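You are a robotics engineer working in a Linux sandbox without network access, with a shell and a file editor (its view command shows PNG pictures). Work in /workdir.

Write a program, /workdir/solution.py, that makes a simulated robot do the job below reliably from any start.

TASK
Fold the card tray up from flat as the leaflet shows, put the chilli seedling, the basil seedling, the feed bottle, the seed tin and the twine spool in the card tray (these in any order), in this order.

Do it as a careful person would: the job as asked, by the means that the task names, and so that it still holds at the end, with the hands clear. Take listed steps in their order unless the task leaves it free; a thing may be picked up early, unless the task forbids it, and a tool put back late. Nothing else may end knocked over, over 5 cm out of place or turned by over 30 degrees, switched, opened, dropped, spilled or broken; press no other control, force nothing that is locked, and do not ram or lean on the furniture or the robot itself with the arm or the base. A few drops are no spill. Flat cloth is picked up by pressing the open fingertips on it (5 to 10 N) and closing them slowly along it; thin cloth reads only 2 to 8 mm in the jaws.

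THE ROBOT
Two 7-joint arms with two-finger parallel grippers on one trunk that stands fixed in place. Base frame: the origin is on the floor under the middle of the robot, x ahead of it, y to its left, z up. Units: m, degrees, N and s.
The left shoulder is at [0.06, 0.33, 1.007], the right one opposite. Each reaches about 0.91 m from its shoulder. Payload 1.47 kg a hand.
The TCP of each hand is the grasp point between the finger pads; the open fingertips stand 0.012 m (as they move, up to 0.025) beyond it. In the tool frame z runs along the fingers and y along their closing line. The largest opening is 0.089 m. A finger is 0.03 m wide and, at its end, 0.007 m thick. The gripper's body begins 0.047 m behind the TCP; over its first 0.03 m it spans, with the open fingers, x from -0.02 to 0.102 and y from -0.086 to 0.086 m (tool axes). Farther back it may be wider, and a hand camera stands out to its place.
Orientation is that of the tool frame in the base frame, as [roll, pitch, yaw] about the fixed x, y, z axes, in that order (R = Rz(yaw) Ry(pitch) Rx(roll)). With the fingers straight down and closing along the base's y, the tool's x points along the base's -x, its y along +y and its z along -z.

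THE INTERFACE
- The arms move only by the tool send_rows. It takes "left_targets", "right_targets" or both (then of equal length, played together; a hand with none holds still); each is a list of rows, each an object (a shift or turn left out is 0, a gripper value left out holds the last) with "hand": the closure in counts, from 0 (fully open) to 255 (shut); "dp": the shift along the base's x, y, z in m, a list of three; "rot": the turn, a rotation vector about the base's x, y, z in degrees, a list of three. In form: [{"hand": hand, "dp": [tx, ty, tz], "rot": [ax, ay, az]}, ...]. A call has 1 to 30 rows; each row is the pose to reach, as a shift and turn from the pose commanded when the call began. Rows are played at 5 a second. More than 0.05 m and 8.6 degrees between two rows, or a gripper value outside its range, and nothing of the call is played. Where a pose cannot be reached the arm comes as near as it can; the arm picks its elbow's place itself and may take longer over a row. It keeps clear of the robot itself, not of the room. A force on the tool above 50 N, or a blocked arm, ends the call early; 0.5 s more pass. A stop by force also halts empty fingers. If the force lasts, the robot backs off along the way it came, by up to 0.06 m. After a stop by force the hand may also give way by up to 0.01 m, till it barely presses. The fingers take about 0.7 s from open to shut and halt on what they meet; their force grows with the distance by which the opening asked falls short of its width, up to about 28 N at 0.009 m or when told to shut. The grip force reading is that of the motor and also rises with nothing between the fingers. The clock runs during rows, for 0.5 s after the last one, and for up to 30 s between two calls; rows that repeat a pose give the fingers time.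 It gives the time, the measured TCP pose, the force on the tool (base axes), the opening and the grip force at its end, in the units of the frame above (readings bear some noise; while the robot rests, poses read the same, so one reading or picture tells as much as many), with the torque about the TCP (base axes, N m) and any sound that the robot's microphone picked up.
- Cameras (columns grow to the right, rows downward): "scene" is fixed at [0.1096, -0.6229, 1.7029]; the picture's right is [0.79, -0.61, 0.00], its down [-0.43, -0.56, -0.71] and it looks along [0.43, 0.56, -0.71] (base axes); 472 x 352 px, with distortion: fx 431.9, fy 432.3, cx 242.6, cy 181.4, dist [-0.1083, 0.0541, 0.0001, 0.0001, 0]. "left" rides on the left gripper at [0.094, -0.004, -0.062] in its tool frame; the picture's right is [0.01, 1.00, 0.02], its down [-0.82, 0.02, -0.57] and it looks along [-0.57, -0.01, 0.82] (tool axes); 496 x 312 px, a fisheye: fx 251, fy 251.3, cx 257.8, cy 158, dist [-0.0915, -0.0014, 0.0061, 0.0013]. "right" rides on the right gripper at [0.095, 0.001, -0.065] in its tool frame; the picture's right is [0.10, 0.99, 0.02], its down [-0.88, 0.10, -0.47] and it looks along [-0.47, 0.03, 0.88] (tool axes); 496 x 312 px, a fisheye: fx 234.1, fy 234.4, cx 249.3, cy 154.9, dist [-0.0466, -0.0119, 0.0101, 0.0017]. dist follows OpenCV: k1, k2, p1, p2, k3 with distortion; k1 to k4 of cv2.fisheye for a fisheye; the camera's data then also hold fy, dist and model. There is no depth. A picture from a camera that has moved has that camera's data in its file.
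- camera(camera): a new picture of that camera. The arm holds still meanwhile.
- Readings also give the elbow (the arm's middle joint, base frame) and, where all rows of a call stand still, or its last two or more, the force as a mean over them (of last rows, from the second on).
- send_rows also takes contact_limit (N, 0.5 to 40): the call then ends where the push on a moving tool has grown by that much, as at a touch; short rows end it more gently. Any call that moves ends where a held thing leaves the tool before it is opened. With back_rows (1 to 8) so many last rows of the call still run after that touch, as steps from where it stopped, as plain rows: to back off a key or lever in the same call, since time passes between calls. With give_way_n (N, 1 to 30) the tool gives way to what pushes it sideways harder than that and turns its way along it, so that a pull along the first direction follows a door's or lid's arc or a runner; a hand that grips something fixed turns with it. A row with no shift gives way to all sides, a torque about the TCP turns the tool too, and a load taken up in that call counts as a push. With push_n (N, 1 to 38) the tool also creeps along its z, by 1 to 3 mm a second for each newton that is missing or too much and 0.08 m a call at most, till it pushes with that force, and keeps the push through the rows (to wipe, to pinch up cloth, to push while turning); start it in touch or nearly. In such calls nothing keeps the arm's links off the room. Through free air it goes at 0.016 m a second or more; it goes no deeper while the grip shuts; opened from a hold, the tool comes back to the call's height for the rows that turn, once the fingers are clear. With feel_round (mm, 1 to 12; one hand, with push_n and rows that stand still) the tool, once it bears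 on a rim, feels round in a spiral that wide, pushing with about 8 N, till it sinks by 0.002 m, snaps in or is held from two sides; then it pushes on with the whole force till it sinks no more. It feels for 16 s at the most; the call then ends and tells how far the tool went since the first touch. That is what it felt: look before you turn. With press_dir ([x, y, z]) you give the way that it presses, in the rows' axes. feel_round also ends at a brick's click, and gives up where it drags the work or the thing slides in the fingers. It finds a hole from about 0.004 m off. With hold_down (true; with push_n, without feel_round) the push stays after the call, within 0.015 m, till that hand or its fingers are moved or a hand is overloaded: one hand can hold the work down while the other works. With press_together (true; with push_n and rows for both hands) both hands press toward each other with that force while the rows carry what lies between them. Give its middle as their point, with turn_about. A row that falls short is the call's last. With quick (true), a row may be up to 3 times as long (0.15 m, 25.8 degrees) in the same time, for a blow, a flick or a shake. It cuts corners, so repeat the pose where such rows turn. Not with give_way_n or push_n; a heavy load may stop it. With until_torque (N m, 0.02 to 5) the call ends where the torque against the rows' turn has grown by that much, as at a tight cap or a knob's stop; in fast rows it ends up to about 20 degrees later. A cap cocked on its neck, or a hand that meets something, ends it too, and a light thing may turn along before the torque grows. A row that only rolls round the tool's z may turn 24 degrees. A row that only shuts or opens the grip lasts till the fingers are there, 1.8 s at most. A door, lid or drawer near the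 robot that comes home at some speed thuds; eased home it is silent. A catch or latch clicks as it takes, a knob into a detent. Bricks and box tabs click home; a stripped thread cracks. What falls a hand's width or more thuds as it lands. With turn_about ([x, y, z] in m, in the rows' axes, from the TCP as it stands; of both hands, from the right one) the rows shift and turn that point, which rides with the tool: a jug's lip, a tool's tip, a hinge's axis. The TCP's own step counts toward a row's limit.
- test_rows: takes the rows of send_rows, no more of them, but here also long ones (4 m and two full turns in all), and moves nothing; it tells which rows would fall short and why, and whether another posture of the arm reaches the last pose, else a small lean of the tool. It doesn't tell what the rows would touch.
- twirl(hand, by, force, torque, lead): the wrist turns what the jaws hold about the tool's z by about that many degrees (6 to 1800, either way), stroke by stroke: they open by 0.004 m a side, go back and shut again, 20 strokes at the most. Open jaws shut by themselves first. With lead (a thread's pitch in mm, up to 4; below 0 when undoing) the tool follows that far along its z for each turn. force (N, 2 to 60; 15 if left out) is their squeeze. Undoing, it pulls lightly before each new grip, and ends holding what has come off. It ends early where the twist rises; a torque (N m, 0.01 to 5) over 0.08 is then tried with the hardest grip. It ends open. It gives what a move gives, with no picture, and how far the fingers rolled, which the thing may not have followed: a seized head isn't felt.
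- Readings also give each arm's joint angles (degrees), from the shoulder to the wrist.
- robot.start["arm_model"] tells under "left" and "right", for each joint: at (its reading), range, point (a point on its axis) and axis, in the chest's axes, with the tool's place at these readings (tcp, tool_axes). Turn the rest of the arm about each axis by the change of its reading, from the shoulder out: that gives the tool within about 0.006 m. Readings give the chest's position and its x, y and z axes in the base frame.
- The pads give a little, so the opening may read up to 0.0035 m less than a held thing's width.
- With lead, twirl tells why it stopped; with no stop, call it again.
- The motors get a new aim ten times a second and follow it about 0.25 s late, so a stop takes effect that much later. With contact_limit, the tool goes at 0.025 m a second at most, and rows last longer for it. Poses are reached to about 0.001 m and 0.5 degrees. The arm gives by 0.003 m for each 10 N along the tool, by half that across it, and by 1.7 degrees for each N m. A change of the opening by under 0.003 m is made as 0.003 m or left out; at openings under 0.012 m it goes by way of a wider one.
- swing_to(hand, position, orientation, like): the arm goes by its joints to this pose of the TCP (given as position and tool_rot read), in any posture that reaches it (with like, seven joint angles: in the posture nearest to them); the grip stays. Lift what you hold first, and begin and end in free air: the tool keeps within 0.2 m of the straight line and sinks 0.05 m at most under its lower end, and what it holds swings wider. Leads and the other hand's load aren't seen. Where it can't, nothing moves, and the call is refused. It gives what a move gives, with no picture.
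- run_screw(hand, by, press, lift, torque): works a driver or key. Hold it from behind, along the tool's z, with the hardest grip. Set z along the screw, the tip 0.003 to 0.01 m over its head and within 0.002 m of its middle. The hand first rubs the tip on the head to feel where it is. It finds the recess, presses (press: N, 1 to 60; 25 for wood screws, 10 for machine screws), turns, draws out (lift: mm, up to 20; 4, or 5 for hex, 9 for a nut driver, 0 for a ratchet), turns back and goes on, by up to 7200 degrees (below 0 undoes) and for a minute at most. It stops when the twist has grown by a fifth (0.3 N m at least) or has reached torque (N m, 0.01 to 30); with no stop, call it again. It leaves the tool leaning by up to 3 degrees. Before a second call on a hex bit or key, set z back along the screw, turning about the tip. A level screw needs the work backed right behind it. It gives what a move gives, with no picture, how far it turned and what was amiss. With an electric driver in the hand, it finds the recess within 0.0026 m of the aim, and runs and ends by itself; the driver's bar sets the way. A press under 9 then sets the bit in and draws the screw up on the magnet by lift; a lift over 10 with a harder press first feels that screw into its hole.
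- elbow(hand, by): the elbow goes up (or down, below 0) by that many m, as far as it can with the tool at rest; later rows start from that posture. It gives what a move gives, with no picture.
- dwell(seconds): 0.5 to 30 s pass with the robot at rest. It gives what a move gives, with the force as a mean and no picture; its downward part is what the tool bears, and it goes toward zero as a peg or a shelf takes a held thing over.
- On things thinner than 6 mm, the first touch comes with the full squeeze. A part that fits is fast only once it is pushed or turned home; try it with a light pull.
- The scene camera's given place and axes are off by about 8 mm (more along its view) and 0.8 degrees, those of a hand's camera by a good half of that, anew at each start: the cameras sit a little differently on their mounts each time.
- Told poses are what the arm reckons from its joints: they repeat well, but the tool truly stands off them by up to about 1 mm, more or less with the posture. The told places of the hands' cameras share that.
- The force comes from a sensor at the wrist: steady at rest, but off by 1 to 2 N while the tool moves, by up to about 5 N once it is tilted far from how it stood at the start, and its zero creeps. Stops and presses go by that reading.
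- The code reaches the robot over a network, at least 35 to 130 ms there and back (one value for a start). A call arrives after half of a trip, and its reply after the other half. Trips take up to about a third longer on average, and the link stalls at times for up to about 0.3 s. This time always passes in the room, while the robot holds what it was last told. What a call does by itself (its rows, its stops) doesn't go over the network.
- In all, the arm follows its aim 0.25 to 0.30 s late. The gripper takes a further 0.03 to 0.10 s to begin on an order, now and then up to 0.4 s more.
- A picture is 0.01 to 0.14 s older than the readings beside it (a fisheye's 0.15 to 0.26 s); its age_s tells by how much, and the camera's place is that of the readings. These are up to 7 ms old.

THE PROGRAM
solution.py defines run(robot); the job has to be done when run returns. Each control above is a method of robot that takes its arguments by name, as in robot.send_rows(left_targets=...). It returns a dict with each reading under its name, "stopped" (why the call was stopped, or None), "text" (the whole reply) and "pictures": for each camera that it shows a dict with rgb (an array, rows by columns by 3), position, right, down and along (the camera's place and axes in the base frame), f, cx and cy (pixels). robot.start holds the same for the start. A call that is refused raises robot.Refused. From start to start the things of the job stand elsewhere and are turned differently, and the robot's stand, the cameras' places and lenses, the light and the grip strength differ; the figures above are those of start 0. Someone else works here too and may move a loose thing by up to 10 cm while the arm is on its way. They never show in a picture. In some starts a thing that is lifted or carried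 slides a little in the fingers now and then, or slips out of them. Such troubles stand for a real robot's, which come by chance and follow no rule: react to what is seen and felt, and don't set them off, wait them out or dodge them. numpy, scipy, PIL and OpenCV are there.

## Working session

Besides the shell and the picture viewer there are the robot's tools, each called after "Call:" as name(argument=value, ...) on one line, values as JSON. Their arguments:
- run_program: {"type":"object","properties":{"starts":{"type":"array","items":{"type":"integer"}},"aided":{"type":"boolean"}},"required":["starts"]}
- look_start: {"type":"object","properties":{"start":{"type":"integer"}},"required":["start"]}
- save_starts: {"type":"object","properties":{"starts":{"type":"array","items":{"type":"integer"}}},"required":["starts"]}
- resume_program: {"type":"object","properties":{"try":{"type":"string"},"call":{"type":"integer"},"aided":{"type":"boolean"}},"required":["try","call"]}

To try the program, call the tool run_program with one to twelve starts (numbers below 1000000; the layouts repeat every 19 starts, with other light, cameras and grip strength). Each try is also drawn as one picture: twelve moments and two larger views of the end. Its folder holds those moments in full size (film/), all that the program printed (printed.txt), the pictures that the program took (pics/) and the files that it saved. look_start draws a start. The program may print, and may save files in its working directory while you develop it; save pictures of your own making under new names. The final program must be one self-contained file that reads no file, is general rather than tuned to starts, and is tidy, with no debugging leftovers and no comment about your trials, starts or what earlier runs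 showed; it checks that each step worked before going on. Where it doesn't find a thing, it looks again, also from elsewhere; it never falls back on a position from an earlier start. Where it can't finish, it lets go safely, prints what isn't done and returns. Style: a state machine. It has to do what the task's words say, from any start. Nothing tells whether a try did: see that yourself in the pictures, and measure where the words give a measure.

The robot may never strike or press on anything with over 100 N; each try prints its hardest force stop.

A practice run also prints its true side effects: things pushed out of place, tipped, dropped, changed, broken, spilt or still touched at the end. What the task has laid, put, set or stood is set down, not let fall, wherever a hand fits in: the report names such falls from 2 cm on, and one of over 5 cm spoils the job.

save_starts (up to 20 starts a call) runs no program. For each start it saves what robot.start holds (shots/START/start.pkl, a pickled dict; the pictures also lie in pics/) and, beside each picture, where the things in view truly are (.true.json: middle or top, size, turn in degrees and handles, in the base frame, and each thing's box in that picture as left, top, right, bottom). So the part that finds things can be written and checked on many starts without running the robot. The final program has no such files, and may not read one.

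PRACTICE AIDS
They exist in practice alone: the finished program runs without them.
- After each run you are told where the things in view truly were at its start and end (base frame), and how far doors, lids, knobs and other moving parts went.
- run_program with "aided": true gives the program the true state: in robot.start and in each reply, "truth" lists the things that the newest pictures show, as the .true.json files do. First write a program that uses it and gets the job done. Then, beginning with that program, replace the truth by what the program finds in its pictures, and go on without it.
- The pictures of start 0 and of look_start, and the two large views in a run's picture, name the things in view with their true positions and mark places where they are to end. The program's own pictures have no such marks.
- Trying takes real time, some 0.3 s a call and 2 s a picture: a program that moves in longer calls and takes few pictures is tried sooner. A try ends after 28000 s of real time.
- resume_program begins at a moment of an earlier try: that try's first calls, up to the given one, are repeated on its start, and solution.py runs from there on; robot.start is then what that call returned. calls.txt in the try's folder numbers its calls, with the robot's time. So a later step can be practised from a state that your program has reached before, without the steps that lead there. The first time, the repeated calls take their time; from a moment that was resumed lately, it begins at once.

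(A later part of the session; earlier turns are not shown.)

View /workdir/v/s0_scene.png

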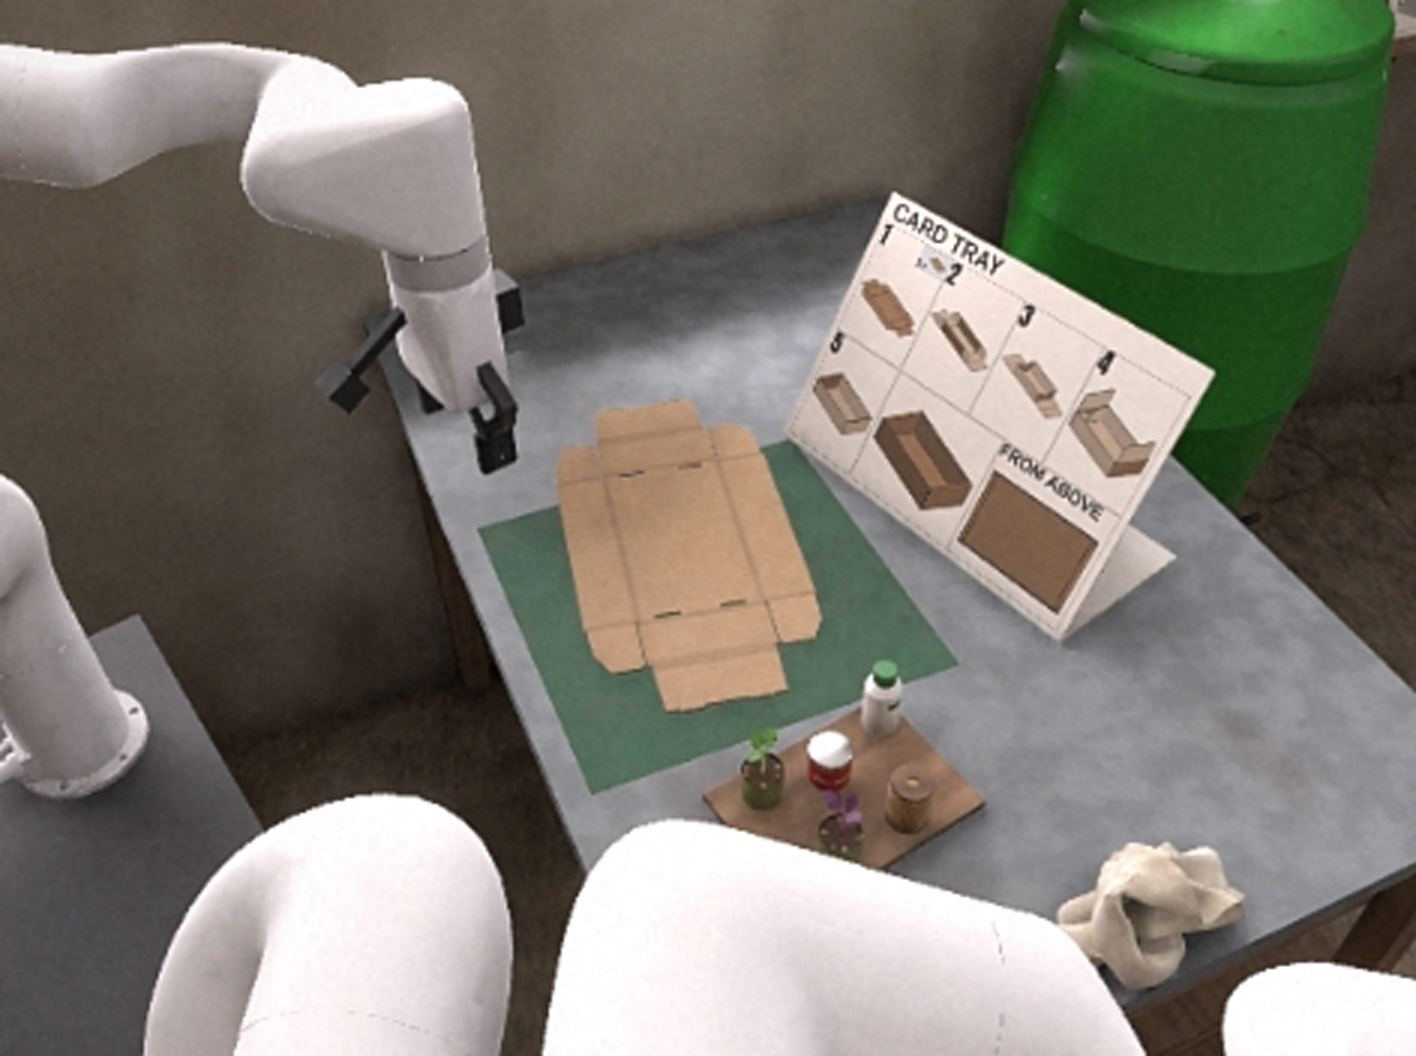

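View /workdir/v/s0_left.png

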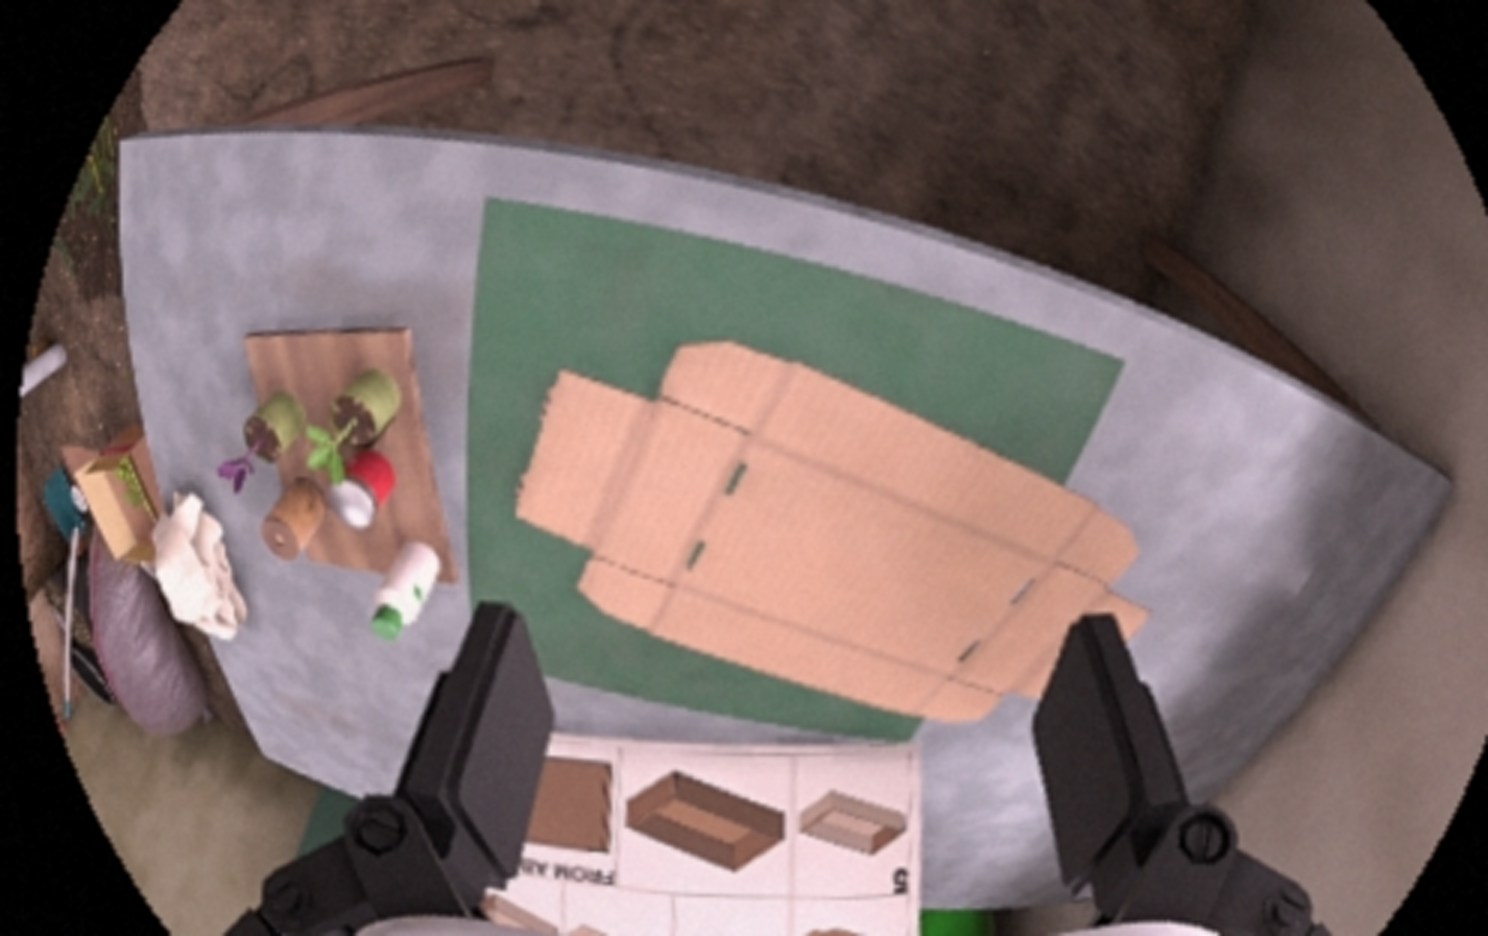

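View /workdir/v/all_a.png

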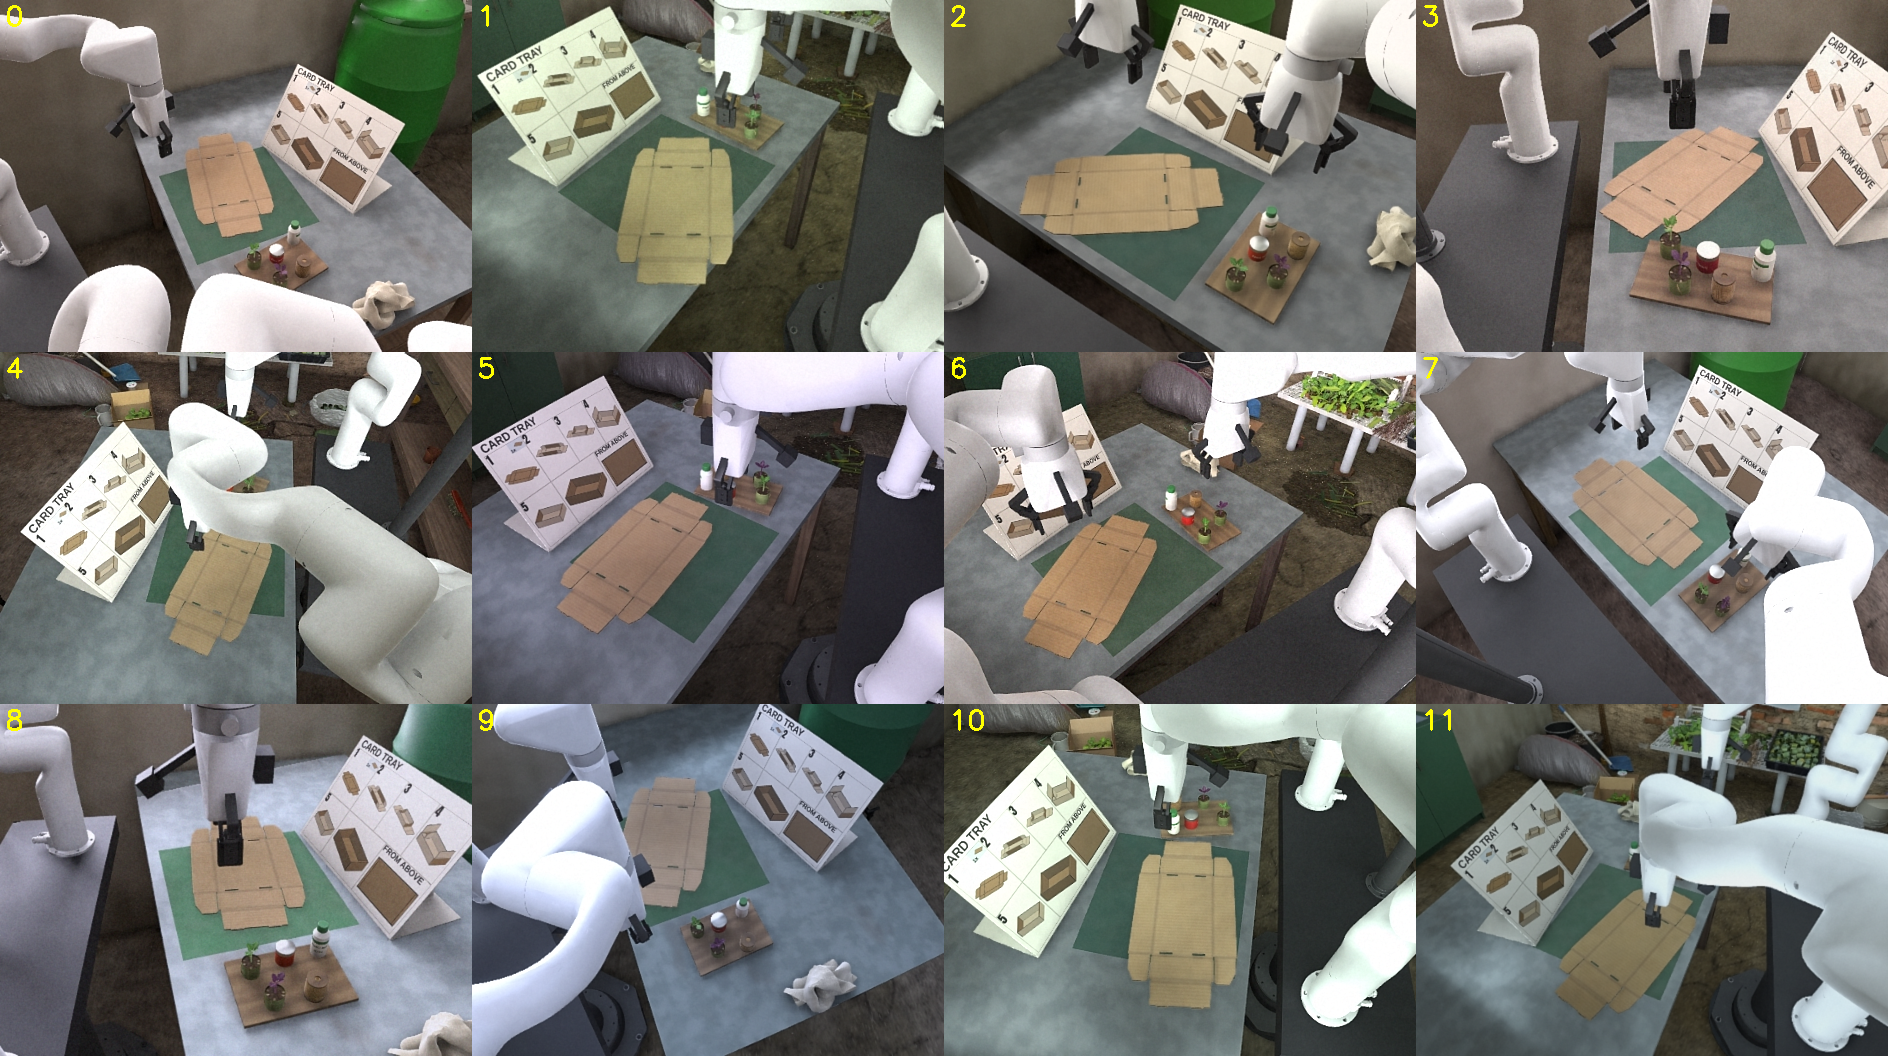

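View /workdir/v/all_b.png

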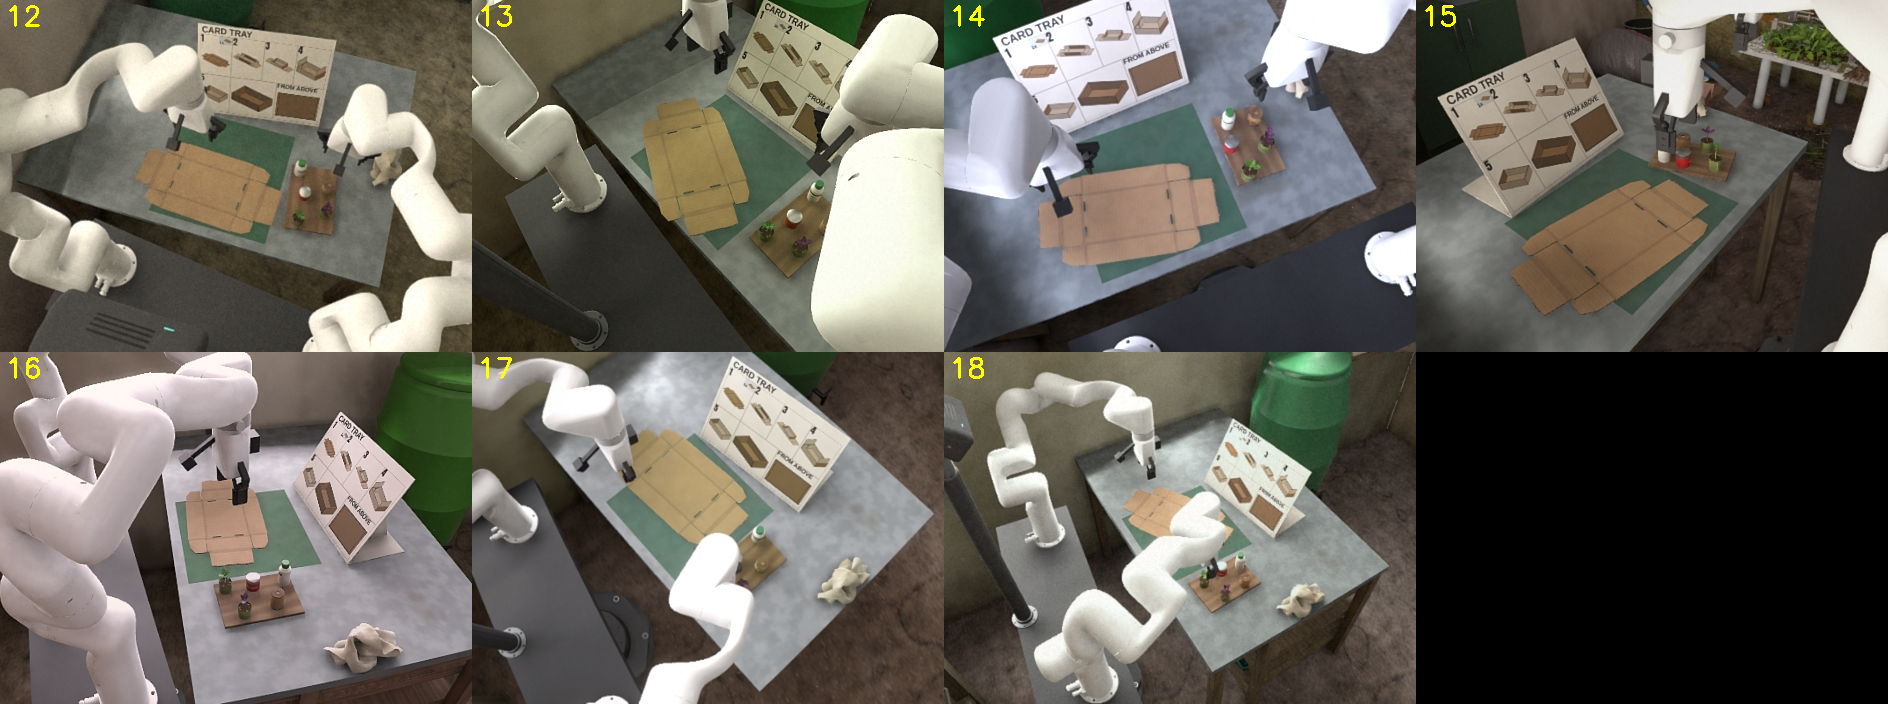

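```bash
cd /workdir; cat > tr.py <<'E'
import json,pickle,numpy as np
def truth(s):
    T={}
    for c in ('scene','left','right'):
        for t in json.load(open('shots/%d/pics/000_%s.true.json'%(s,c)))['things']:
            T[t['name']]=t
    return T
def start(s): return pickle.load(open('shots/%d/start.pkl'%s,'rb'))
E
python3 -c "
from tr import *
for s in range(19):
    T=truth(s); d=start(s)
    t=T['card tray']; print(s,t['centre'],t['size'],t['yaw'],t['foot_top_z'],T.get('card tray inside',{}).get('size'),d['left_position'],d['right_position'],d['left_tool_rot'][2],d['right_tool_rot'][2],d['chest position'])
for s in range(19):
    T=truth(s)
    print(s,[(n[:4],T[n]['centre'][:2],T[n]['size']) for n in ['chilli seedling','basil seedling','feed bottle','seed tin','twine spool'] if n in T])
names=set()
for s in range(19): names|=set(truth(s))
print(names)
for s in (2,5,10):
    T=truth(s); t=T['card tray']; c=np.array(t['centre']); 
    a=np.array(T['card tray front wall']['axis']);a/=np.linalg.norm(a); b=np.cross([0,0,1],a)
    for n,x in T.items():
        if 'pivot' in x:
            f=lambda p:np.round([(np.array(p)-c)@a,(np.array(p)-c)@b,p[2]-c[2]],4)
            print(s,n,'centre',f(x['centre']),'pivot',f(x['pivot']),[f(h) for h in x.get('handles',[])],x['now'],x['shut_open'])
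"

```

```text
0 [0.674, 0.212, 0.742] [0.232, 0.129, 0.003] -115.0 [0.74, 0.743] [0.188, 0.102] [0.4342, 0.1596, 1.0474] [0.4551, -0.6619, 0.9799] -180.0 180.0 [-0.0, -0.0002, 1.0071]
1 [0.554, 0.18, 0.74] [0.216, 0.143, 0.003] -68.0 [0.738, 0.741] [0.172, 0.116] [0.4271, 0.1786, 1.0339] [0.4341, -0.1607, 1.0295] -180.0 -180.0 [-0.0, 0.0001, 1.007]
2 [0.44, 0.212, 0.735] [0.216, 0.133, 0.003] -54.0 [0.733, 0.736] [0.172, 0.107] [0.4236, 0.186, 1.0755] [0.44, -0.143, 1.022] -180.0 180.0 [-0.0001, 0.0, 1.0069]
3 [0.437, 0.192, 0.748] [0.223, 0.131, 0.003] -134.0 [0.746, 0.749] [0.179, 0.104] [0.4261, 0.1803, 1.0649] [0.3789, -0.0992, 1.0888] 180.0 -180.0 [-0.0001, 0.0001, 1.0069]
4 [0.411, 0.266, 0.74] [0.218, 0.12, 0.003] -101.0 [0.738, 0.741] [0.174, 0.094] [0.447, 0.2922, 1.0124] [0.4468, -0.121, 0.9888] -180.0 -180.0 [-0.0001, 0.0002, 1.0069]
5 [0.66, 0.167, 0.737] [0.229, 0.135, 0.003] -101.0 [0.736, 0.739] [0.185, 0.108] [0.4355, 0.1571, 1.0167] [0.4525, -0.2138, 0.9916] 179.9 -180.0 [0.0, 0.0002, 1.0069]
6 [0.51, 0.192, 0.739] [0.235, 0.136, 0.003] -52.0 [0.738, 0.741] [0.19, 0.109] [0.4267, 0.2446, 1.0433] [0.4392, -0.1466, 1.0123] 179.9 -179.9 [0.0001, -0.0, 1.007]
7 [0.442, 0.23, 0.747] [0.231, 0.134, 0.003] -88.0 [0.746, 0.749] [0.187, 0.107] [0.4683, 0.2567, 1.0156] [0.4305, -0.1711, 1.0016] -180.0 -180.0 [-0.0, 0.0001, 1.007]
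8 [0.506, 0.206, 0.735] [0.211, 0.145, 0.003] -90.0 [0.734, 0.737] [0.167, 0.119] [0.4128, 0.2091, 1.0766] [0.4354, -0.1576, 1.0611] 180.0 179.9 [0.0001, -0.0, 1.0069]
9 [0.573, 0.201, 0.745] [0.233, 0.147, 0.003] -127.0 [0.743, 0.746] [0.189, 0.12] [0.436, 0.155, 1.0195] [0.3657, -0.1388, 1.0812] -180.0 -180.0 [-0.0001, -0.0001, 1.0069]
10 [0.405, 0.165, 0.741] [0.239, 0.139, 0.003] -84.0 [0.74, 0.743] [0.194, 0.112] [0.4467, 0.1196, 1.0413] [0.4317, -0.167, 1.0263] 180.0 180.0 [-0.0001, 0.0001, 1.007]
11 [0.545, 0.212, 0.737] [0.239, 0.13, 0.003] -113.0 [0.735, 0.738] [0.195, 0.103] [0.4669, 0.2599, 0.97] [0.4179, -0.1994, 1.0317] -180.0 179.9 [-0.0001, -0.0, 1.0069]
12 [0.4, 0.183, 0.737] [0.237, 0.129, 0.003] -86.0 [0.735, 0.738] [0.193, 0.102] [0.419, 0.1962, 1.0782] [0.5512, -0.1713, 0.9788] 179.9 180.0 [0.0001, -0.0, 1.0069]
13 [0.363, 0.24, 0.74] [0.229, 0.14, 0.003] -112.0 [0.739, 0.742] [0.185, 0.113] [0.4266, 0.2467, 1.0706] [0.446, -0.1252, 1.0602] -179.8 180.0 [0.0001, -0.0, 1.0071]
14 [0.404, 0.235, 0.74] [0.228, 0.127, 0.003] -103.0 [0.739, 0.742] [0.184, 0.101] [0.4402, 0.3075, 1.0067] [0.4411, -0.1396, 1.0615] 179.9 -180.0 [0.0001, 0.0, 1.0069]
15 [0.555, 0.192, 0.74] [0.204, 0.144, 0.003] -114.0 [0.738, 0.741] [0.16, 0.117] [0.429, 0.1733, 1.0202] [0.4107, -0.2139, 1.0579] -180.0 179.9 [-0.0, 0.0002, 1.0069]
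16 [0.466, 0.203, 0.731] [0.199, 0.13, 0.003] -103.0 [0.73, 0.733] [0.154, 0.103] [0.4332, 0.1625, 1.041] [0.3757, -0.1108, 1.0708] -180.0 180.0 [0.0, 0.0, 1.007]
17 [0.577, 0.19, 0.738] [0.237, 0.146, 0.003] -74.0 [0.737, 0.74] [0.192, 0.119] [0.4197, 0.1945, 1.0266] [0.4632, -0.1981, 1.029] -180.0 -179.9 [-0.0, 0.0, 1.0069]
18 [0.557, 0.212, 0.732] [0.212, 0.135, 0.003] -55.0 [0.731, 0.734] [0.168, 0.108] [0.4661, 0.2603, 0.9993] [0.4807, -0.1978, 0.9717] -179.9 -180.0 [-0.0, -0.0001, 1.0069]
0 [('chil', [0.533, -0.104], [0.038, 0.039, 0.079]), ('basi', [0.546, -0.194], [0.038, 0.039, 0.079]), ('feed', [0.67, -0.109], [0.033, 0.033, 0.077]), ('seed', [0.594, -0.126], [0.038, 0.038, 0.04]), ('twin', [0.62, -0.201], [0.039, 0.039, 0.052])]
1 [('chil', [0.469, -0.092], [0.036, 0.037, 0.076]), ('basi', [0.483, -0.175], [0.036, 0.037, 0.076]), ('feed', [0.627, -0.139], [0.036, 0.036, 0.079]), ('seed', [0.551, -0.114], [0.038, 0.038, 0.04]), ('twin', [0.555, -0.198], [0.038, 0.038, 0.049])]
2 [('chil', [0.353, -0.123], [0.035, 0.036, 0.074]), ('basi', [0.399, -0.187], [0.035, 0.036, 0.074]), ('feed', [0.503, -0.124], [0.033, 0.033, 0.07]), ('seed', [0.438, -0.13], [0.037, 0.037, 0.039]), ('twin', [0.485, -0.197], [0.037, 0.037, 0.048])]
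3 [('chil', [0.375, -0.056], [0.039, 0.04, 0.081]), ('basi', [0.385, -0.135], [0.039, 0.04, 0.081]), ('feed', [0.53, -0.12], [0.035, 0.035, 0.078]), ('seed', [0.439, -0.091], [0.041, 0.041, 0.043]), ('twin', [0.454, -0.157], [0.038, 0.038, 0.051])]
4 [('chil', [0.387, -0.046], [0.039, 0.04, 0.081]), ('basi', [0.395, -0.137], [0.039, 0.04, 0.081]), ('feed', [0.545, -0.084], [0.035, 0.035, 0.076]), ('seed', [0.463, -0.075], [0.041, 0.041, 0.043]), ('twin', [0.493, -0.156], [0.034, 0.034, 0.045])]
5 [('chil', [0.426, -0.117], [0.038, 0.039, 0.08]), ('basi', [0.448, -0.182], [0.038, 0.039, 0.08]), ('feed', [0.591, -0.119], [0.035, 0.035, 0.08]), ('seed', [0.519, -0.107], [0.038, 0.038, 0.04]), ('twin', [0.553, -0.185], [0.036, 0.036, 0.05])]
6 [('chil', [0.461, -0.132], [0.036, 0.037, 0.075]), ('basi', [0.499, -0.217], [0.036, 0.037, 0.075]), ('feed', [0.634, -0.126], [0.035, 0.035, 0.08]), ('seed', [0.552, -0.135], [0.039, 0.039, 0.041]), ('twin', [0.603, -0.198], [0.037, 0.037, 0.047])]
7 [('chil', [0.377, -0.113], [0.034, 0.035, 0.072]), ('basi', [0.391, -0.175], [0.034, 0.035, 0.072]), ('feed', [0.537, -0.118], [0.035, 0.035, 0.078]), ('seed', [0.449, -0.099], [0.04, 0.04, 0.042]), ('twin', [0.484, -0.169], [0.04, 0.04, 0.045])]
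8 [('chil', [0.479, -0.139], [0.035, 0.036, 0.074]), ('basi', [0.512, -0.209], [0.035, 0.036, 0.074]), ('feed', [0.617, -0.101], [0.032, 0.032, 0.078]), ('seed', [0.547, -0.115], [0.037, 0.037, 0.039]), ('twin', [0.586, -0.198], [0.039, 0.039, 0.045])]
9 [('chil', [0.494, -0.121], [0.035, 0.036, 0.073]), ('basi', [0.51, -0.192], [0.035, 0.036, 0.073]), ('feed', [0.622, -0.137], [0.032, 0.032, 0.076]), ('seed', [0.551, -0.135], [0.041, 0.041, 0.043]), ('twin', [0.582, -0.218], [0.039, 0.039, 0.046])]
10 [('chil', [0.342, -0.158], [0.034, 0.035, 0.071]), ('basi', [0.407, -0.219], [0.034, 0.035, 0.071]), ('feed', [0.479, -0.102], [0.034, 0.034, 0.075]), ('seed', [0.433, -0.132], [0.041, 0.041, 0.043]), ('twin', [0.489, -0.196], [0.035, 0.035, 0.05])]
11 [('chil', [0.473, -0.094], [0.034, 0.035, 0.071]), ('basi', [0.51, -0.156], [0.034, 0.035, 0.071]), ('feed', [0.621, -0.106], [0.037, 0.037, 0.081]), ('seed', [0.547, -0.108], [0.038, 0.038, 0.04]), ('twin', [0.6, -0.172], [0.036, 0.036, 0.048])]
12 [('chil', [0.399, -0.122], [0.036, 0.037, 0.074]), ('basi', [0.451, -0.193], [0.036, 0.037, 0.074]), ('feed', [0.555, -0.071], [0.034, 0.034, 0.079]), ('seed', [0.484, -0.112], [0.037, 0.037, 0.038]), ('twin', [0.531, -0.174], [0.038, 0.038, 0.046])]
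13 [('chil', [0.363, -0.068], [0.035, 0.036, 0.072]), ('basi', [0.4, -0.149], [0.035, 0.036, 0.072]), ('feed', [0.537, -0.066], [0.032, 0.032, 0.076]), ('seed', [0.442, -0.082], [0.038, 0.038, 0.04]), ('twin', [0.495, -0.152], [0.036, 0.036, 0.046])]
14 [('chil', [0.385, -0.088], [0.038, 0.039, 0.08]), ('basi', [0.441, -0.162], [0.038, 0.039, 0.08]), ('feed', [0.536, -0.095], [0.033, 0.033, 0.078]), ('seed', [0.472, -0.077], [0.038, 0.038, 0.039]), ('twin', [0.522, -0.168], [0.038, 0.038, 0.046])]
15 [('chil', [0.434, -0.116], [0.034, 0.035, 0.071]), ('basi', [0.478, -0.186], [0.034, 0.035, 0.071]), ('feed', [0.568, -0.1], [0.032, 0.032, 0.073]), ('seed', [0.515, -0.099], [0.039, 0.039, 0.04]), ('twin', [0.539, -0.162], [0.039, 0.039, 0.045])]
16 [('chil', [0.361, -0.097], [0.033, 0.034, 0.07]), ('basi', [0.378, -0.192], [0.033, 0.034, 0.07]), ('feed', [0.517, -0.126], [0.032, 0.032, 0.075]), ('seed', [0.433, -0.112], [0.037, 0.037, 0.038]), ('twin', [0.466, -0.192], [0.035, 0.035, 0.048])]
17 [('chil', [0.51, -0.128], [0.037, 0.038, 0.077]), ('basi', [0.564, -0.199], [0.037, 0.038, 0.077]), ('feed', [0.688, -0.088], [0.037, 0.037, 0.074]), ('seed', [0.588, -0.118], [0.04, 0.04, 0.042]), ('twin', [0.647, -0.173], [0.039, 0.039, 0.047])]
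18 [('chil', [0.516, -0.129], [0.035, 0.036, 0.072]), ('basi', [0.559, -0.211], [0.035, 0.036, 0.072]), ('feed', [0.67, -0.111], [0.033, 0.033, 0.074]), ('seed', [0.597, -0.107], [0.04, 0.04, 0.042]), ('twin', [0.648, -0.189], [0.036, 0.036, 0.048])]
{'chilli seedling', 'seed cloth', 'seed tin', 'card tray left front ear', 'card tray right wall top', 'card tray front wall', 'card tray', 'card tray left wall top', 'feed bottle', 'card tray right back ear', 'twine spool', 'card tray inside', 'parts board', 'card tray left back ear', 'card tray left outer wall', 'card tray left inner wall', 'card tray back wall', 'card tray right front ear', 'card tray right inner wall', 'card tray right outer wall', 'basil seedling'}
2 card tray right front ear centre [-0.1351  0.0947  0.    ] pivot [-0.1054  0.0965  0.    ] [array([-0.1595,  0.0902,  0.    ])] 0.0 [90.0, 0.0]
2 card tray front wall centre [-0.0007  0.0958  0.    ] pivot [-0.0005  0.0672  0.    ] [] 0.0 [90.0, 0.0]
2 card tray back wall centre [-0.0007 -0.096   0.    ] pivot [-0.0003 -0.0666  0.    ] [] 0.0 [90.0, 0.0]
2 card tray right outer wall centre [-0.1382  0.0005  0.    ] pivot [-1.088e-01  1.000e-04  0.000e+00] [] 0.0 [90.0, 0.0]
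2 card tray right inner wall centre [-0.2012  0.0006  0.    ] pivot [-0.1726  0.0008  0.    ] [array([-0.222 ,  0.0009,  0.    ])] 0.0 [90.0, 0.0]
2 card tray left outer wall centre [ 0.1368 -0.0007  0.    ] pivot [ 0.1074 -0.0003  0.    ] [] 0.0 [90.0, 0.0]
2 card tray right wall top centre [-0.1704  0.0004  0.    ] pivot [-0.1662  0.0011  0.    ] [] 0.0 [90.0, 0.0]
2 card tray left front ear centre [0.1341 0.0941 0.    ] pivot [0.1045 0.0959 0.    ] [array([0.1592, 0.0894, 0.    ])] 0.0 [90.0, 0.0]
5 card tray front wall centre [-0.0001  0.0945  0.    ] pivot [-0.0001  0.0671  0.    ] [] 0.0 [90.0, 0.0]
5 card tray right front ear centre [-0.1411  0.093   0.    ] pivot [-0.1111  0.0955  0.    ] [array([-0.1669,  0.0893,  0.    ])] 0.0 [90.0, 0.0]
5 card tray right inner wall centre [-0.2024  0.0004  0.    ] pivot [-0.1759  0.0002  0.    ] [array([-0.2216, -0.    ,  0.    ])] 0.0 [90.0, 0.0]
5 card tray left front ear centre [0.1417 0.0921 0.    ] pivot [0.1117 0.0947 0.    ] [array([0.1667, 0.0886, 0.    ])] 0.0 [90.0, 0.0]
5 card tray right outer wall centre [-0.1424  0.0003  0.    ] pivot [-0.1149  0.0002  0.    ] [] 0.0 [90.0, 0.0]
5 card tray right wall top centre [-0.1728 -0.0002  0.    ] pivot [-0.1689  0.0005  0.    ] [] 0.0 [90.0, 0.0]
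5 card tray left outer wall centre [ 0.1414 -0.0005  0.    ] pivot [ 0.114  -0.0004  0.    ] [] 0.0 [90.0, 0.0]
10 card tray back wall centre [ 0.0003 -0.0966  0.    ] pivot [ 0.0003 -0.0695  0.    ] [] 0.0 [90.0, 0.0]
10 card tray right inner wall centre [-0.2083  0.      0.    ] pivot [-0.1811  0.      0.    ] [array([-2.274e-01,  1.000e-04,  0.000e+00])] 0.0 [90.0, 0.0]
10 card tray right outer wall centre [-0.1479  0.0003  0.    ] pivot [-0.1197  0.0002  0.    ] [] 0.0 [90.0, 0.0]
10 card tray right back ear centre [-0.1475 -0.0963  0.    ] pivot [-0.1165 -0.0977  0.    ] [array([-0.1732, -0.0914,  0.    ])] 0.0 [90.0, 0.0]
10 card tray right wall top centre [-0.1781 -0.0003  0.    ] pivot [-0.175   0.0003  0.    ] [] 0.0 [90.0, 0.0]
10 card tray front wall centre [-0.0002  0.0976  0.    ] pivot [-0.0002  0.0705  0.    ] [] 0.0 [90.0, 0.0]
10 card tray right front ear centre [-0.1473  0.0959  0.    ] pivot [-0.1168  0.0985  0.    ] [array([-0.1739,  0.0918,  0.    ])] 0.0 [90.0, 0.0]
10 card tray left outer wall centre [0.147  0.0008 0.    ] pivot [0.1188 0.0009 0.    ] [] 0.0 [90.0, 0.0]
```

```bash
cd /workdir; mkdir -p dev; cat > dev/lib0.py <<'E'
import math, pickle
import numpy as np, cv2
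from scipy.spatial.transform import Rotation as Rot
UP=np.array([0,0,1.0])
def unit(v):
    v=np.asarray(v,float); return v/np.linalg.norm(v)
def frame(z,x):
    z=unit(z); x=np.asarray(x,float); x=unit(x-z*(x@z)); return np.column_stack([x,np.cross(z,x),z])
def rotv(axis,deg): return Rot.from_rotvec(unit(axis)*math.radians(deg)).as_matrix()
class Bot:
    def __init__(s,robot):
        s.r=robot; s.last=robot.start; s.cmd={}; s.T={}; s.n=0
        s.note(robot.start)
        for h in ('left','right'): s.cmd[h]=s.pose(h)
    def note(s,rep):
        if 'left_position' in rep: s.last=rep
        tr=rep.get('truth')
        if tr:
            if isinstance(tr,dict): tr=tr.get('things',tr)
            for t in tr: s.T[t['name']]=t
        return rep
    def pose(s,h):
        return np.array(s.last[h+'_position']),Rot.from_euler('xyz',s.last[h+'_tool_rot'],degrees=True).as_matrix()
    def force(s,h): return np.array(s.last[h+'_ft_force'])
    def path(s,h,way,step=0.04,turn=8.0,**kw):
        """way: list of (p,R,hand)"""
        p0,R0=s.cmd[h]; rows=[]
        for p,R,g in way:
            p=p0 if p is None else np.asarray(p,float); R=R0 if R is None else R
            rv=Rot.from_matrix(R@R0.T).as_rotvec()
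            n=max(1,math.ceil(np.linalg.norm(p-p0)/step),math.ceil(math.degrees(np.linalg.norm(rv))/turn))
            for i in range(1,n+1):
                rows.append((p0+(p-p0)*i/n,Rot.from_rotvec(rv*i/n).as_matrix()@R0,g))
            p0,R0=p,R
        for k in range(0,len(rows),30):
            pb,Rb=s.cmd[h]; ch=rows[k:k+30]; out=[]
            for p,R,g in ch:
                d={'dp':(p-pb).tolist(),'rot':np.degrees(Rot.from_matrix(R@Rb.T).as_rotvec()).tolist()}
                if g is not None: d['hand']=int(g)
                out.append(d)
            rep=s.note(s.r.send_rows(**{h+'_targets':out},**kw))
            if rep['stopped'] or 'push_n' in kw or 'give_way_n' in kw:
                s.cmd[h]=s.pose(h)
                if rep['stopped']:
                    print('  stopped',h,rep['stopped']); return rep
            else: s.cmd[h]=ch[-1][:2]
        return rep
    def go(s,h,p=None,R=None,g=None,**kw): return s.path(h,[(p,R,g)],**kw)
    def pic(s,c,name=None):
        rep=s.note(s.r.camera(camera=c)); p=rep['pictures'][c]
        if name: pickle.dump((p,rep.get('truth'),{k:v for k,v in s.last.items() if k!='pictures'}),open(name+'.pkl','wb'))
        return p
    def angles(s):
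        return ' '.join('%s=%.0f'%(''.join(w[0] for w in n.split()[2:]),t['now']) for n,t in sorted(s.T.items()) if 'now' in t)
E
cat > dev/e1.py <<'E'
def run(robot):
    b=Bot(robot)
    print(robot.start.keys()); print(robot.start.get('truth'))
    print([m for m in dir(robot) if not m.startswith('_')])
    c=np.array(b.T['card tray']['centre'])
    R=rotv([0,1,0],-15)@frame(-UP,[-1,0,0])
    rep=b.go('left',[0.62,0.17,1.0],R); print(rep['text']); print(rep.keys(), rep['pictures'].keys())
    b.pic('left','leaf1')
    rep=b.go('left',[0.70,0.24,1.0],R)
    b.pic('left','leaf2')
    rep=b.go('left',[0.70,0.08,1.0],R)
    b.pic('left','leaf3')
    R=rotv([0,1,0],25)@frame(-UP,[-1,0,0])
    b.go('left',c+[0.05,0,0.2],R); b.pic('left','top1')
    e=np.array(b.T['card tray right outer wall']['centre'])
    rep=b.go('left',e+[0.07,0,0.05],R); b.pic('left','top2'); print(rep['text'])
    b.pic('scene')
E
cat dev/lib0.py dev/e1.py > solution.py
```

```text
(no output)
```

Call:
run_program(starts=[8], aided=true)

```text
start 8: the program ran to its end; ended at 11 s after 11 calls; force stops 0; side effects: none; picture: runs/002_start8/film.png
truly, at the start (base frame, m): card tray middle [0.506, 0.206, 0.735], turned -90.0 degrees; chilli seedling middle [0.479, -0.139, 0.779], turned 141.0 degrees; card tray inside top [0.51, 0.206, 0.737], turned -90.0 degrees; basil seedling middle [0.512, -0.209, 0.779], turned 135.0 degrees; feed bottle middle [0.617, -0.101, 0.781], turned -22.0 degrees; seed tin middle [0.547, -0.115, 0.762], turned 144.0 degrees; twine spool middle [0.586, -0.198, 0.765], turned -144.0 degrees; card tray front wall middle [0.405, 0.205, 0.735], turned to 0.0 degrees (shut 90.0, open 0.0); parts board middle [0.548, -0.161, 0.738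], turned -81.0 degrees; card tray left front ear middle [0.405, 0.34, 0.735], turned to 0.0 degrees (shut 90.0, open 0.0); card tray right front ear middle [0.407, 0.071, 0.735], turned to 0.0 degrees (shut 90.0, open 0.0); card tray right inner wall middle [0.507, 0.011, 0.735], turned to 0.0 degrees (shut 90.0, open 0.0); card tray left outer wall middle [0.505, 0.34, 0.735], turned to 0.0 degrees (shut 90.0, open 0.0); card tray right outer wall middle [0.507, 0.073, 0.735], turned to 0.0 degrees (shut 90.0, open 0.0); card tray right wall top middle [0.507, 0.041, 0.735], turned to 0.0 degrees (shut 90.0, open 0.0); card tray left wall top middle [0.505, 0.371, 0.735], turned to 0.0 degrees (shut 90.0, open 0.0)
truly, at the end (base frame, m): card tray middle [0.506, 0.206, 0.735], turned -90.0 degrees; chilli seedling middle [0.479, -0.139, 0.779], turned 141.0 degrees; card tray inside top [0.51, 0.206, 0.737], turned -90.0 degrees; basil seedling middle [0.512, -0.209, 0.779], turned 135.0 degrees; feed bottle middle [0.617, -0.101, 0.781], turned -22.0 degrees; seed tin middle [0.547, -0.115, 0.762], turned 144.0 degrees; twine spool middle [0.586, -0.198, 0.765], turned -144.0 degrees; card tray right back ear middle [0.606, 0.072, 0.735], turned to 0.0 degrees (shut 90.0, open 0.0); card tray right outer wall middle [0.507, 0.073, 0.735], turned to 0.0 degrees (shut 90.0, open 0.0); card tray right wall top middle [0.507, 0.041, 0.735], turned to 0.0 degrees (shut 90.0, open 0.0); card tray right inner wall middle [0.507, 0.011, 0.735], turned to 0.0 degrees (shut 90.0, open 0.0); card tray back wall middle [0.607, 0.207, 0.735], turned to 0.0 degrees (shut 90.0, open 0.0); card tray right front ear middle [0.407, 0.071, 0.735], turned to 0.0 degrees (shut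 90.0, open 0.0); card tray front wall middle [0.405, 0.205, 0.735], turned to 0.0 degrees (shut 90.0, open 0.0); parts board middle [0.548, -0.161, 0.738], turned -81.0 degrees; leaflet middle [0.819, 0.145, 0.867], turned -76.0 degrees
truly, parts that move: card tray front wall turns from 90 (shut) to 0 (open) degrees: 0 at the start, 0 to 0 on the way, 0 at the end; card tray left front ear turns from 90 (shut) to 0 (open) degrees: 0 at the start, 0 to 0 on the way, 0 at the end; card tray right front ear turns from 90 (shut) to 0 (open) degrees: 0 at the start, 0 to 0 on the way, 0 at the end; card tray right inner wall turns from 90 (shut) to 0 (open) degrees: 0 at the start, 0 to 0 on the way, 0 at the end; card tray left outer wall turns from 90 (shut) to 0 (open) degrees: 0 at the start, 0 to 0 on the way, 0 at the end; card tray right outer wall turns from 90 (shut) to 0 (open) degrees: 0 at the start, 0 to 0 on the way, 0 at the end; card tray right wall top turns from 90 (shut) to 0 (open) degrees: 0 at the start, 0 to 0 on the way, 0 at the end; card tray left wall top turns from 90 (shut) to 0 (open) degrees: 0 at the start, 0 to 0 on the way, 0 at the end
 'moves': 'turns', 'axis': [-1.0, -0.01, 0.0], 'pivot': [0.507, 0.101, 0.735], 'now': 0.0, 'shut_open': [90.0, 0.0]}, {'name': 'card tray right wall top', 'centre': [0.507, 0.041, 0.735], 'moves': 'turns', 'axis': [-1.0, -0.01, 0.0], 'pivot': [0.507, 0.045, 0.735], 'now': 0.0, 'shut_open': [90.0, 0.0]}, {'name': 'card tray left wall top', 'centre': [0.505, 0.371, 0.735], 'moves': 'turns', 'axis': [1.0, 0.01, 0.0], 'pivot': [0.505, 0.367, 0.735], 'now': 0.0, 'shut_open': [90.0, 0.0]}]
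['Refused', 'start']
clock: 1.8
left_position: [0.6206, 0.1704, 1.0005]
left_tool_rot: [179.9, 14.6, -180.0]
left_ft_force: [-0.3, -0.1, 0.0]
left_ft_torque: [0.02, -0.05, 0.0]
left_width: 0.0888
left_finger_force: 0.0
left_joint angles: [139.9, -22.4, -113.3, 101.6, -31.0, 58.5, -143.4]
left_elbow: [0.1911, 0.3771, 1.27]
right_position: [0.4354, -0.1577, 1.061]
right_tool_rot: [-179.9, 0.0, 179.9]
right_ft_force: [0.2, -0.1, 0.0]
right_ft_torque: [0.0, 0.02, -0.01]
right_width: 0.0888
right_finger_force: 0.1
right_joint angles: [65.6, -16.3, -35.4, 114.9, -9.6, 78.6, -146.8]
right_elbow: [0.0711, -0.3801, 1.3001]
left joints allow a turn about the tool's z of: [50.0, -330.0]
chest position: [0.0001, -0.0, 1.0069]
chest axes: [[1.0, -0.0001, 0.0], [0.0001, 1.0, 0.0], [0.0, 0.0, 1.0]]
dict_keys(['stopped', 'text', 'clock', 'left_position', 'left_tool_rot', 'left_ft_force', 'left_ft_torque', 'left_width', 'left_finger_force', 'left_joint angles', 'left_elbow', 'right_position', 'right_tool_rot', 'right_ft_force', 'right_ft_torque', 'right_width', 'right_finger_force', 'right_joint angles', 'right_elbow', "left joints allow a turn about the tool's z of", 'chest position', 'chest axes', 'truth', 'pictures']) dict_keys([])
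clock: 11.1
left_position: [0.5773, 0.073, 0.7849]
left_tool_rot: [179.9, -25.1, -179.8]
left_ft_force: [0.3, 0.6, 0.0]
left_ft_torque: [-0.08, 0.03, 0.03]
left_width: 0.0888
left_finger_force: 0.2
left_joint angles: [175.0, -65.5, -128.5, 64.4, -32.1, 89.4, -139.3]
left_elbow: [0.343, 0.3141, 1.0989]
right_position: [0.4353, -0.1577, 1.0611]
right_tool_rot: [-179.9, 0.0, 179.9]
right_ft_force: [-0.1, 0.0, 0.1]
right_ft_torque: [0.0, -0.01, 0.01]
right_width: 0.0888
right_finger_force: 0.1
right_joint angles: [65.5, -16.3, -35.4, 114.9, -9.6, 78.7, -146.8]
right_elbow: [0.0711, -0.3801, 1.3001]
left joints allow a turn about the tool's z of: [40.0, -310.0]
chest position: [-0.0, -0.0, 1.0069]
chest axes: [[1.0, 0.0, 0.0001], [0.0, 1.0, 0.0], [-0.0001, 0.0, 1.0]]
```

```bash
cd /workdir; ls -R runs/002_start8; cat runs/002_start8/calls.txt; cat > dev/mont.py <<'E'
import sys,glob,cv2,numpy as np,os
out=sys.argv[1]; cols=int(sys.argv[2]); sc=float(sys.argv[3]); fs=sys.argv[4:]
ims=[]
for f in fs:
    im=cv2.imread(f); im=cv2.resize(im,None,fx=sc,fy=sc,interpolation=cv2.INTER_CUBIC if sc>=1 else cv2.INTER_AREA)
    cv2.putText(im,os.path.basename(f)[:-4],(3,14),0,0.5,(0,255,255),1); ims.append(im)
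h=max(i.shape[0] for i in ims); w=max(i.shape[1] for i in ims)
ims=[cv2.copyMakeBorder(i,0,h-i.shape[0],0,w-i.shape[1],0) for i in ims]
while len(ims)%cols: ims.append(ims[0]*0)
cv2.imwrite(out,np.vstack([np.hstack(ims[i:i+cols]) for i in range(0,len(ims),cols)]))
E
python3 dev/mont.py v/m.png 2 2 $(ls runs/002_start8/pics/*left.png | tail -5 | sed -n '1p;2p;3p;5p')
```

```text
runs/002_start8:
calls.txt
film
film.png
leaf1.pkl
leaf2.pkl
leaf3.pkl
pics
printed.txt
solution.py
top1.pkl
top2.pkl

runs/002_start8/film:
00_0s.png
01_0s.png
02_6s.png
03_6s.png
04_6s.png
05_6s.png
06_11s.png
07_11s.png
08_11s.png
09_11s.png
10_11s.png
11_11s.png

runs/002_start8/pics:
000_left.json
000_left.png
000_right.json
000_right.png
000_scene.json
000_scene.png
002_left.json
002_left.png
004_left.json
004_left.png
007_left.json
007_left.png
009_left.json
009_left.png
011_left.json
011_left.png
012_scene.json
012_scene.png
1 1.8 s send_rows
2 2.0 s camera
3 4.0 s send_rows
4 4.1 s camera
5 6.3 s send_rows
6 6.4 s camera
7 9.1 s send_rows
8 9.2 s camera
9 11.1 s send_rows
10 11.2 s camera
11 11.3 s camera
```

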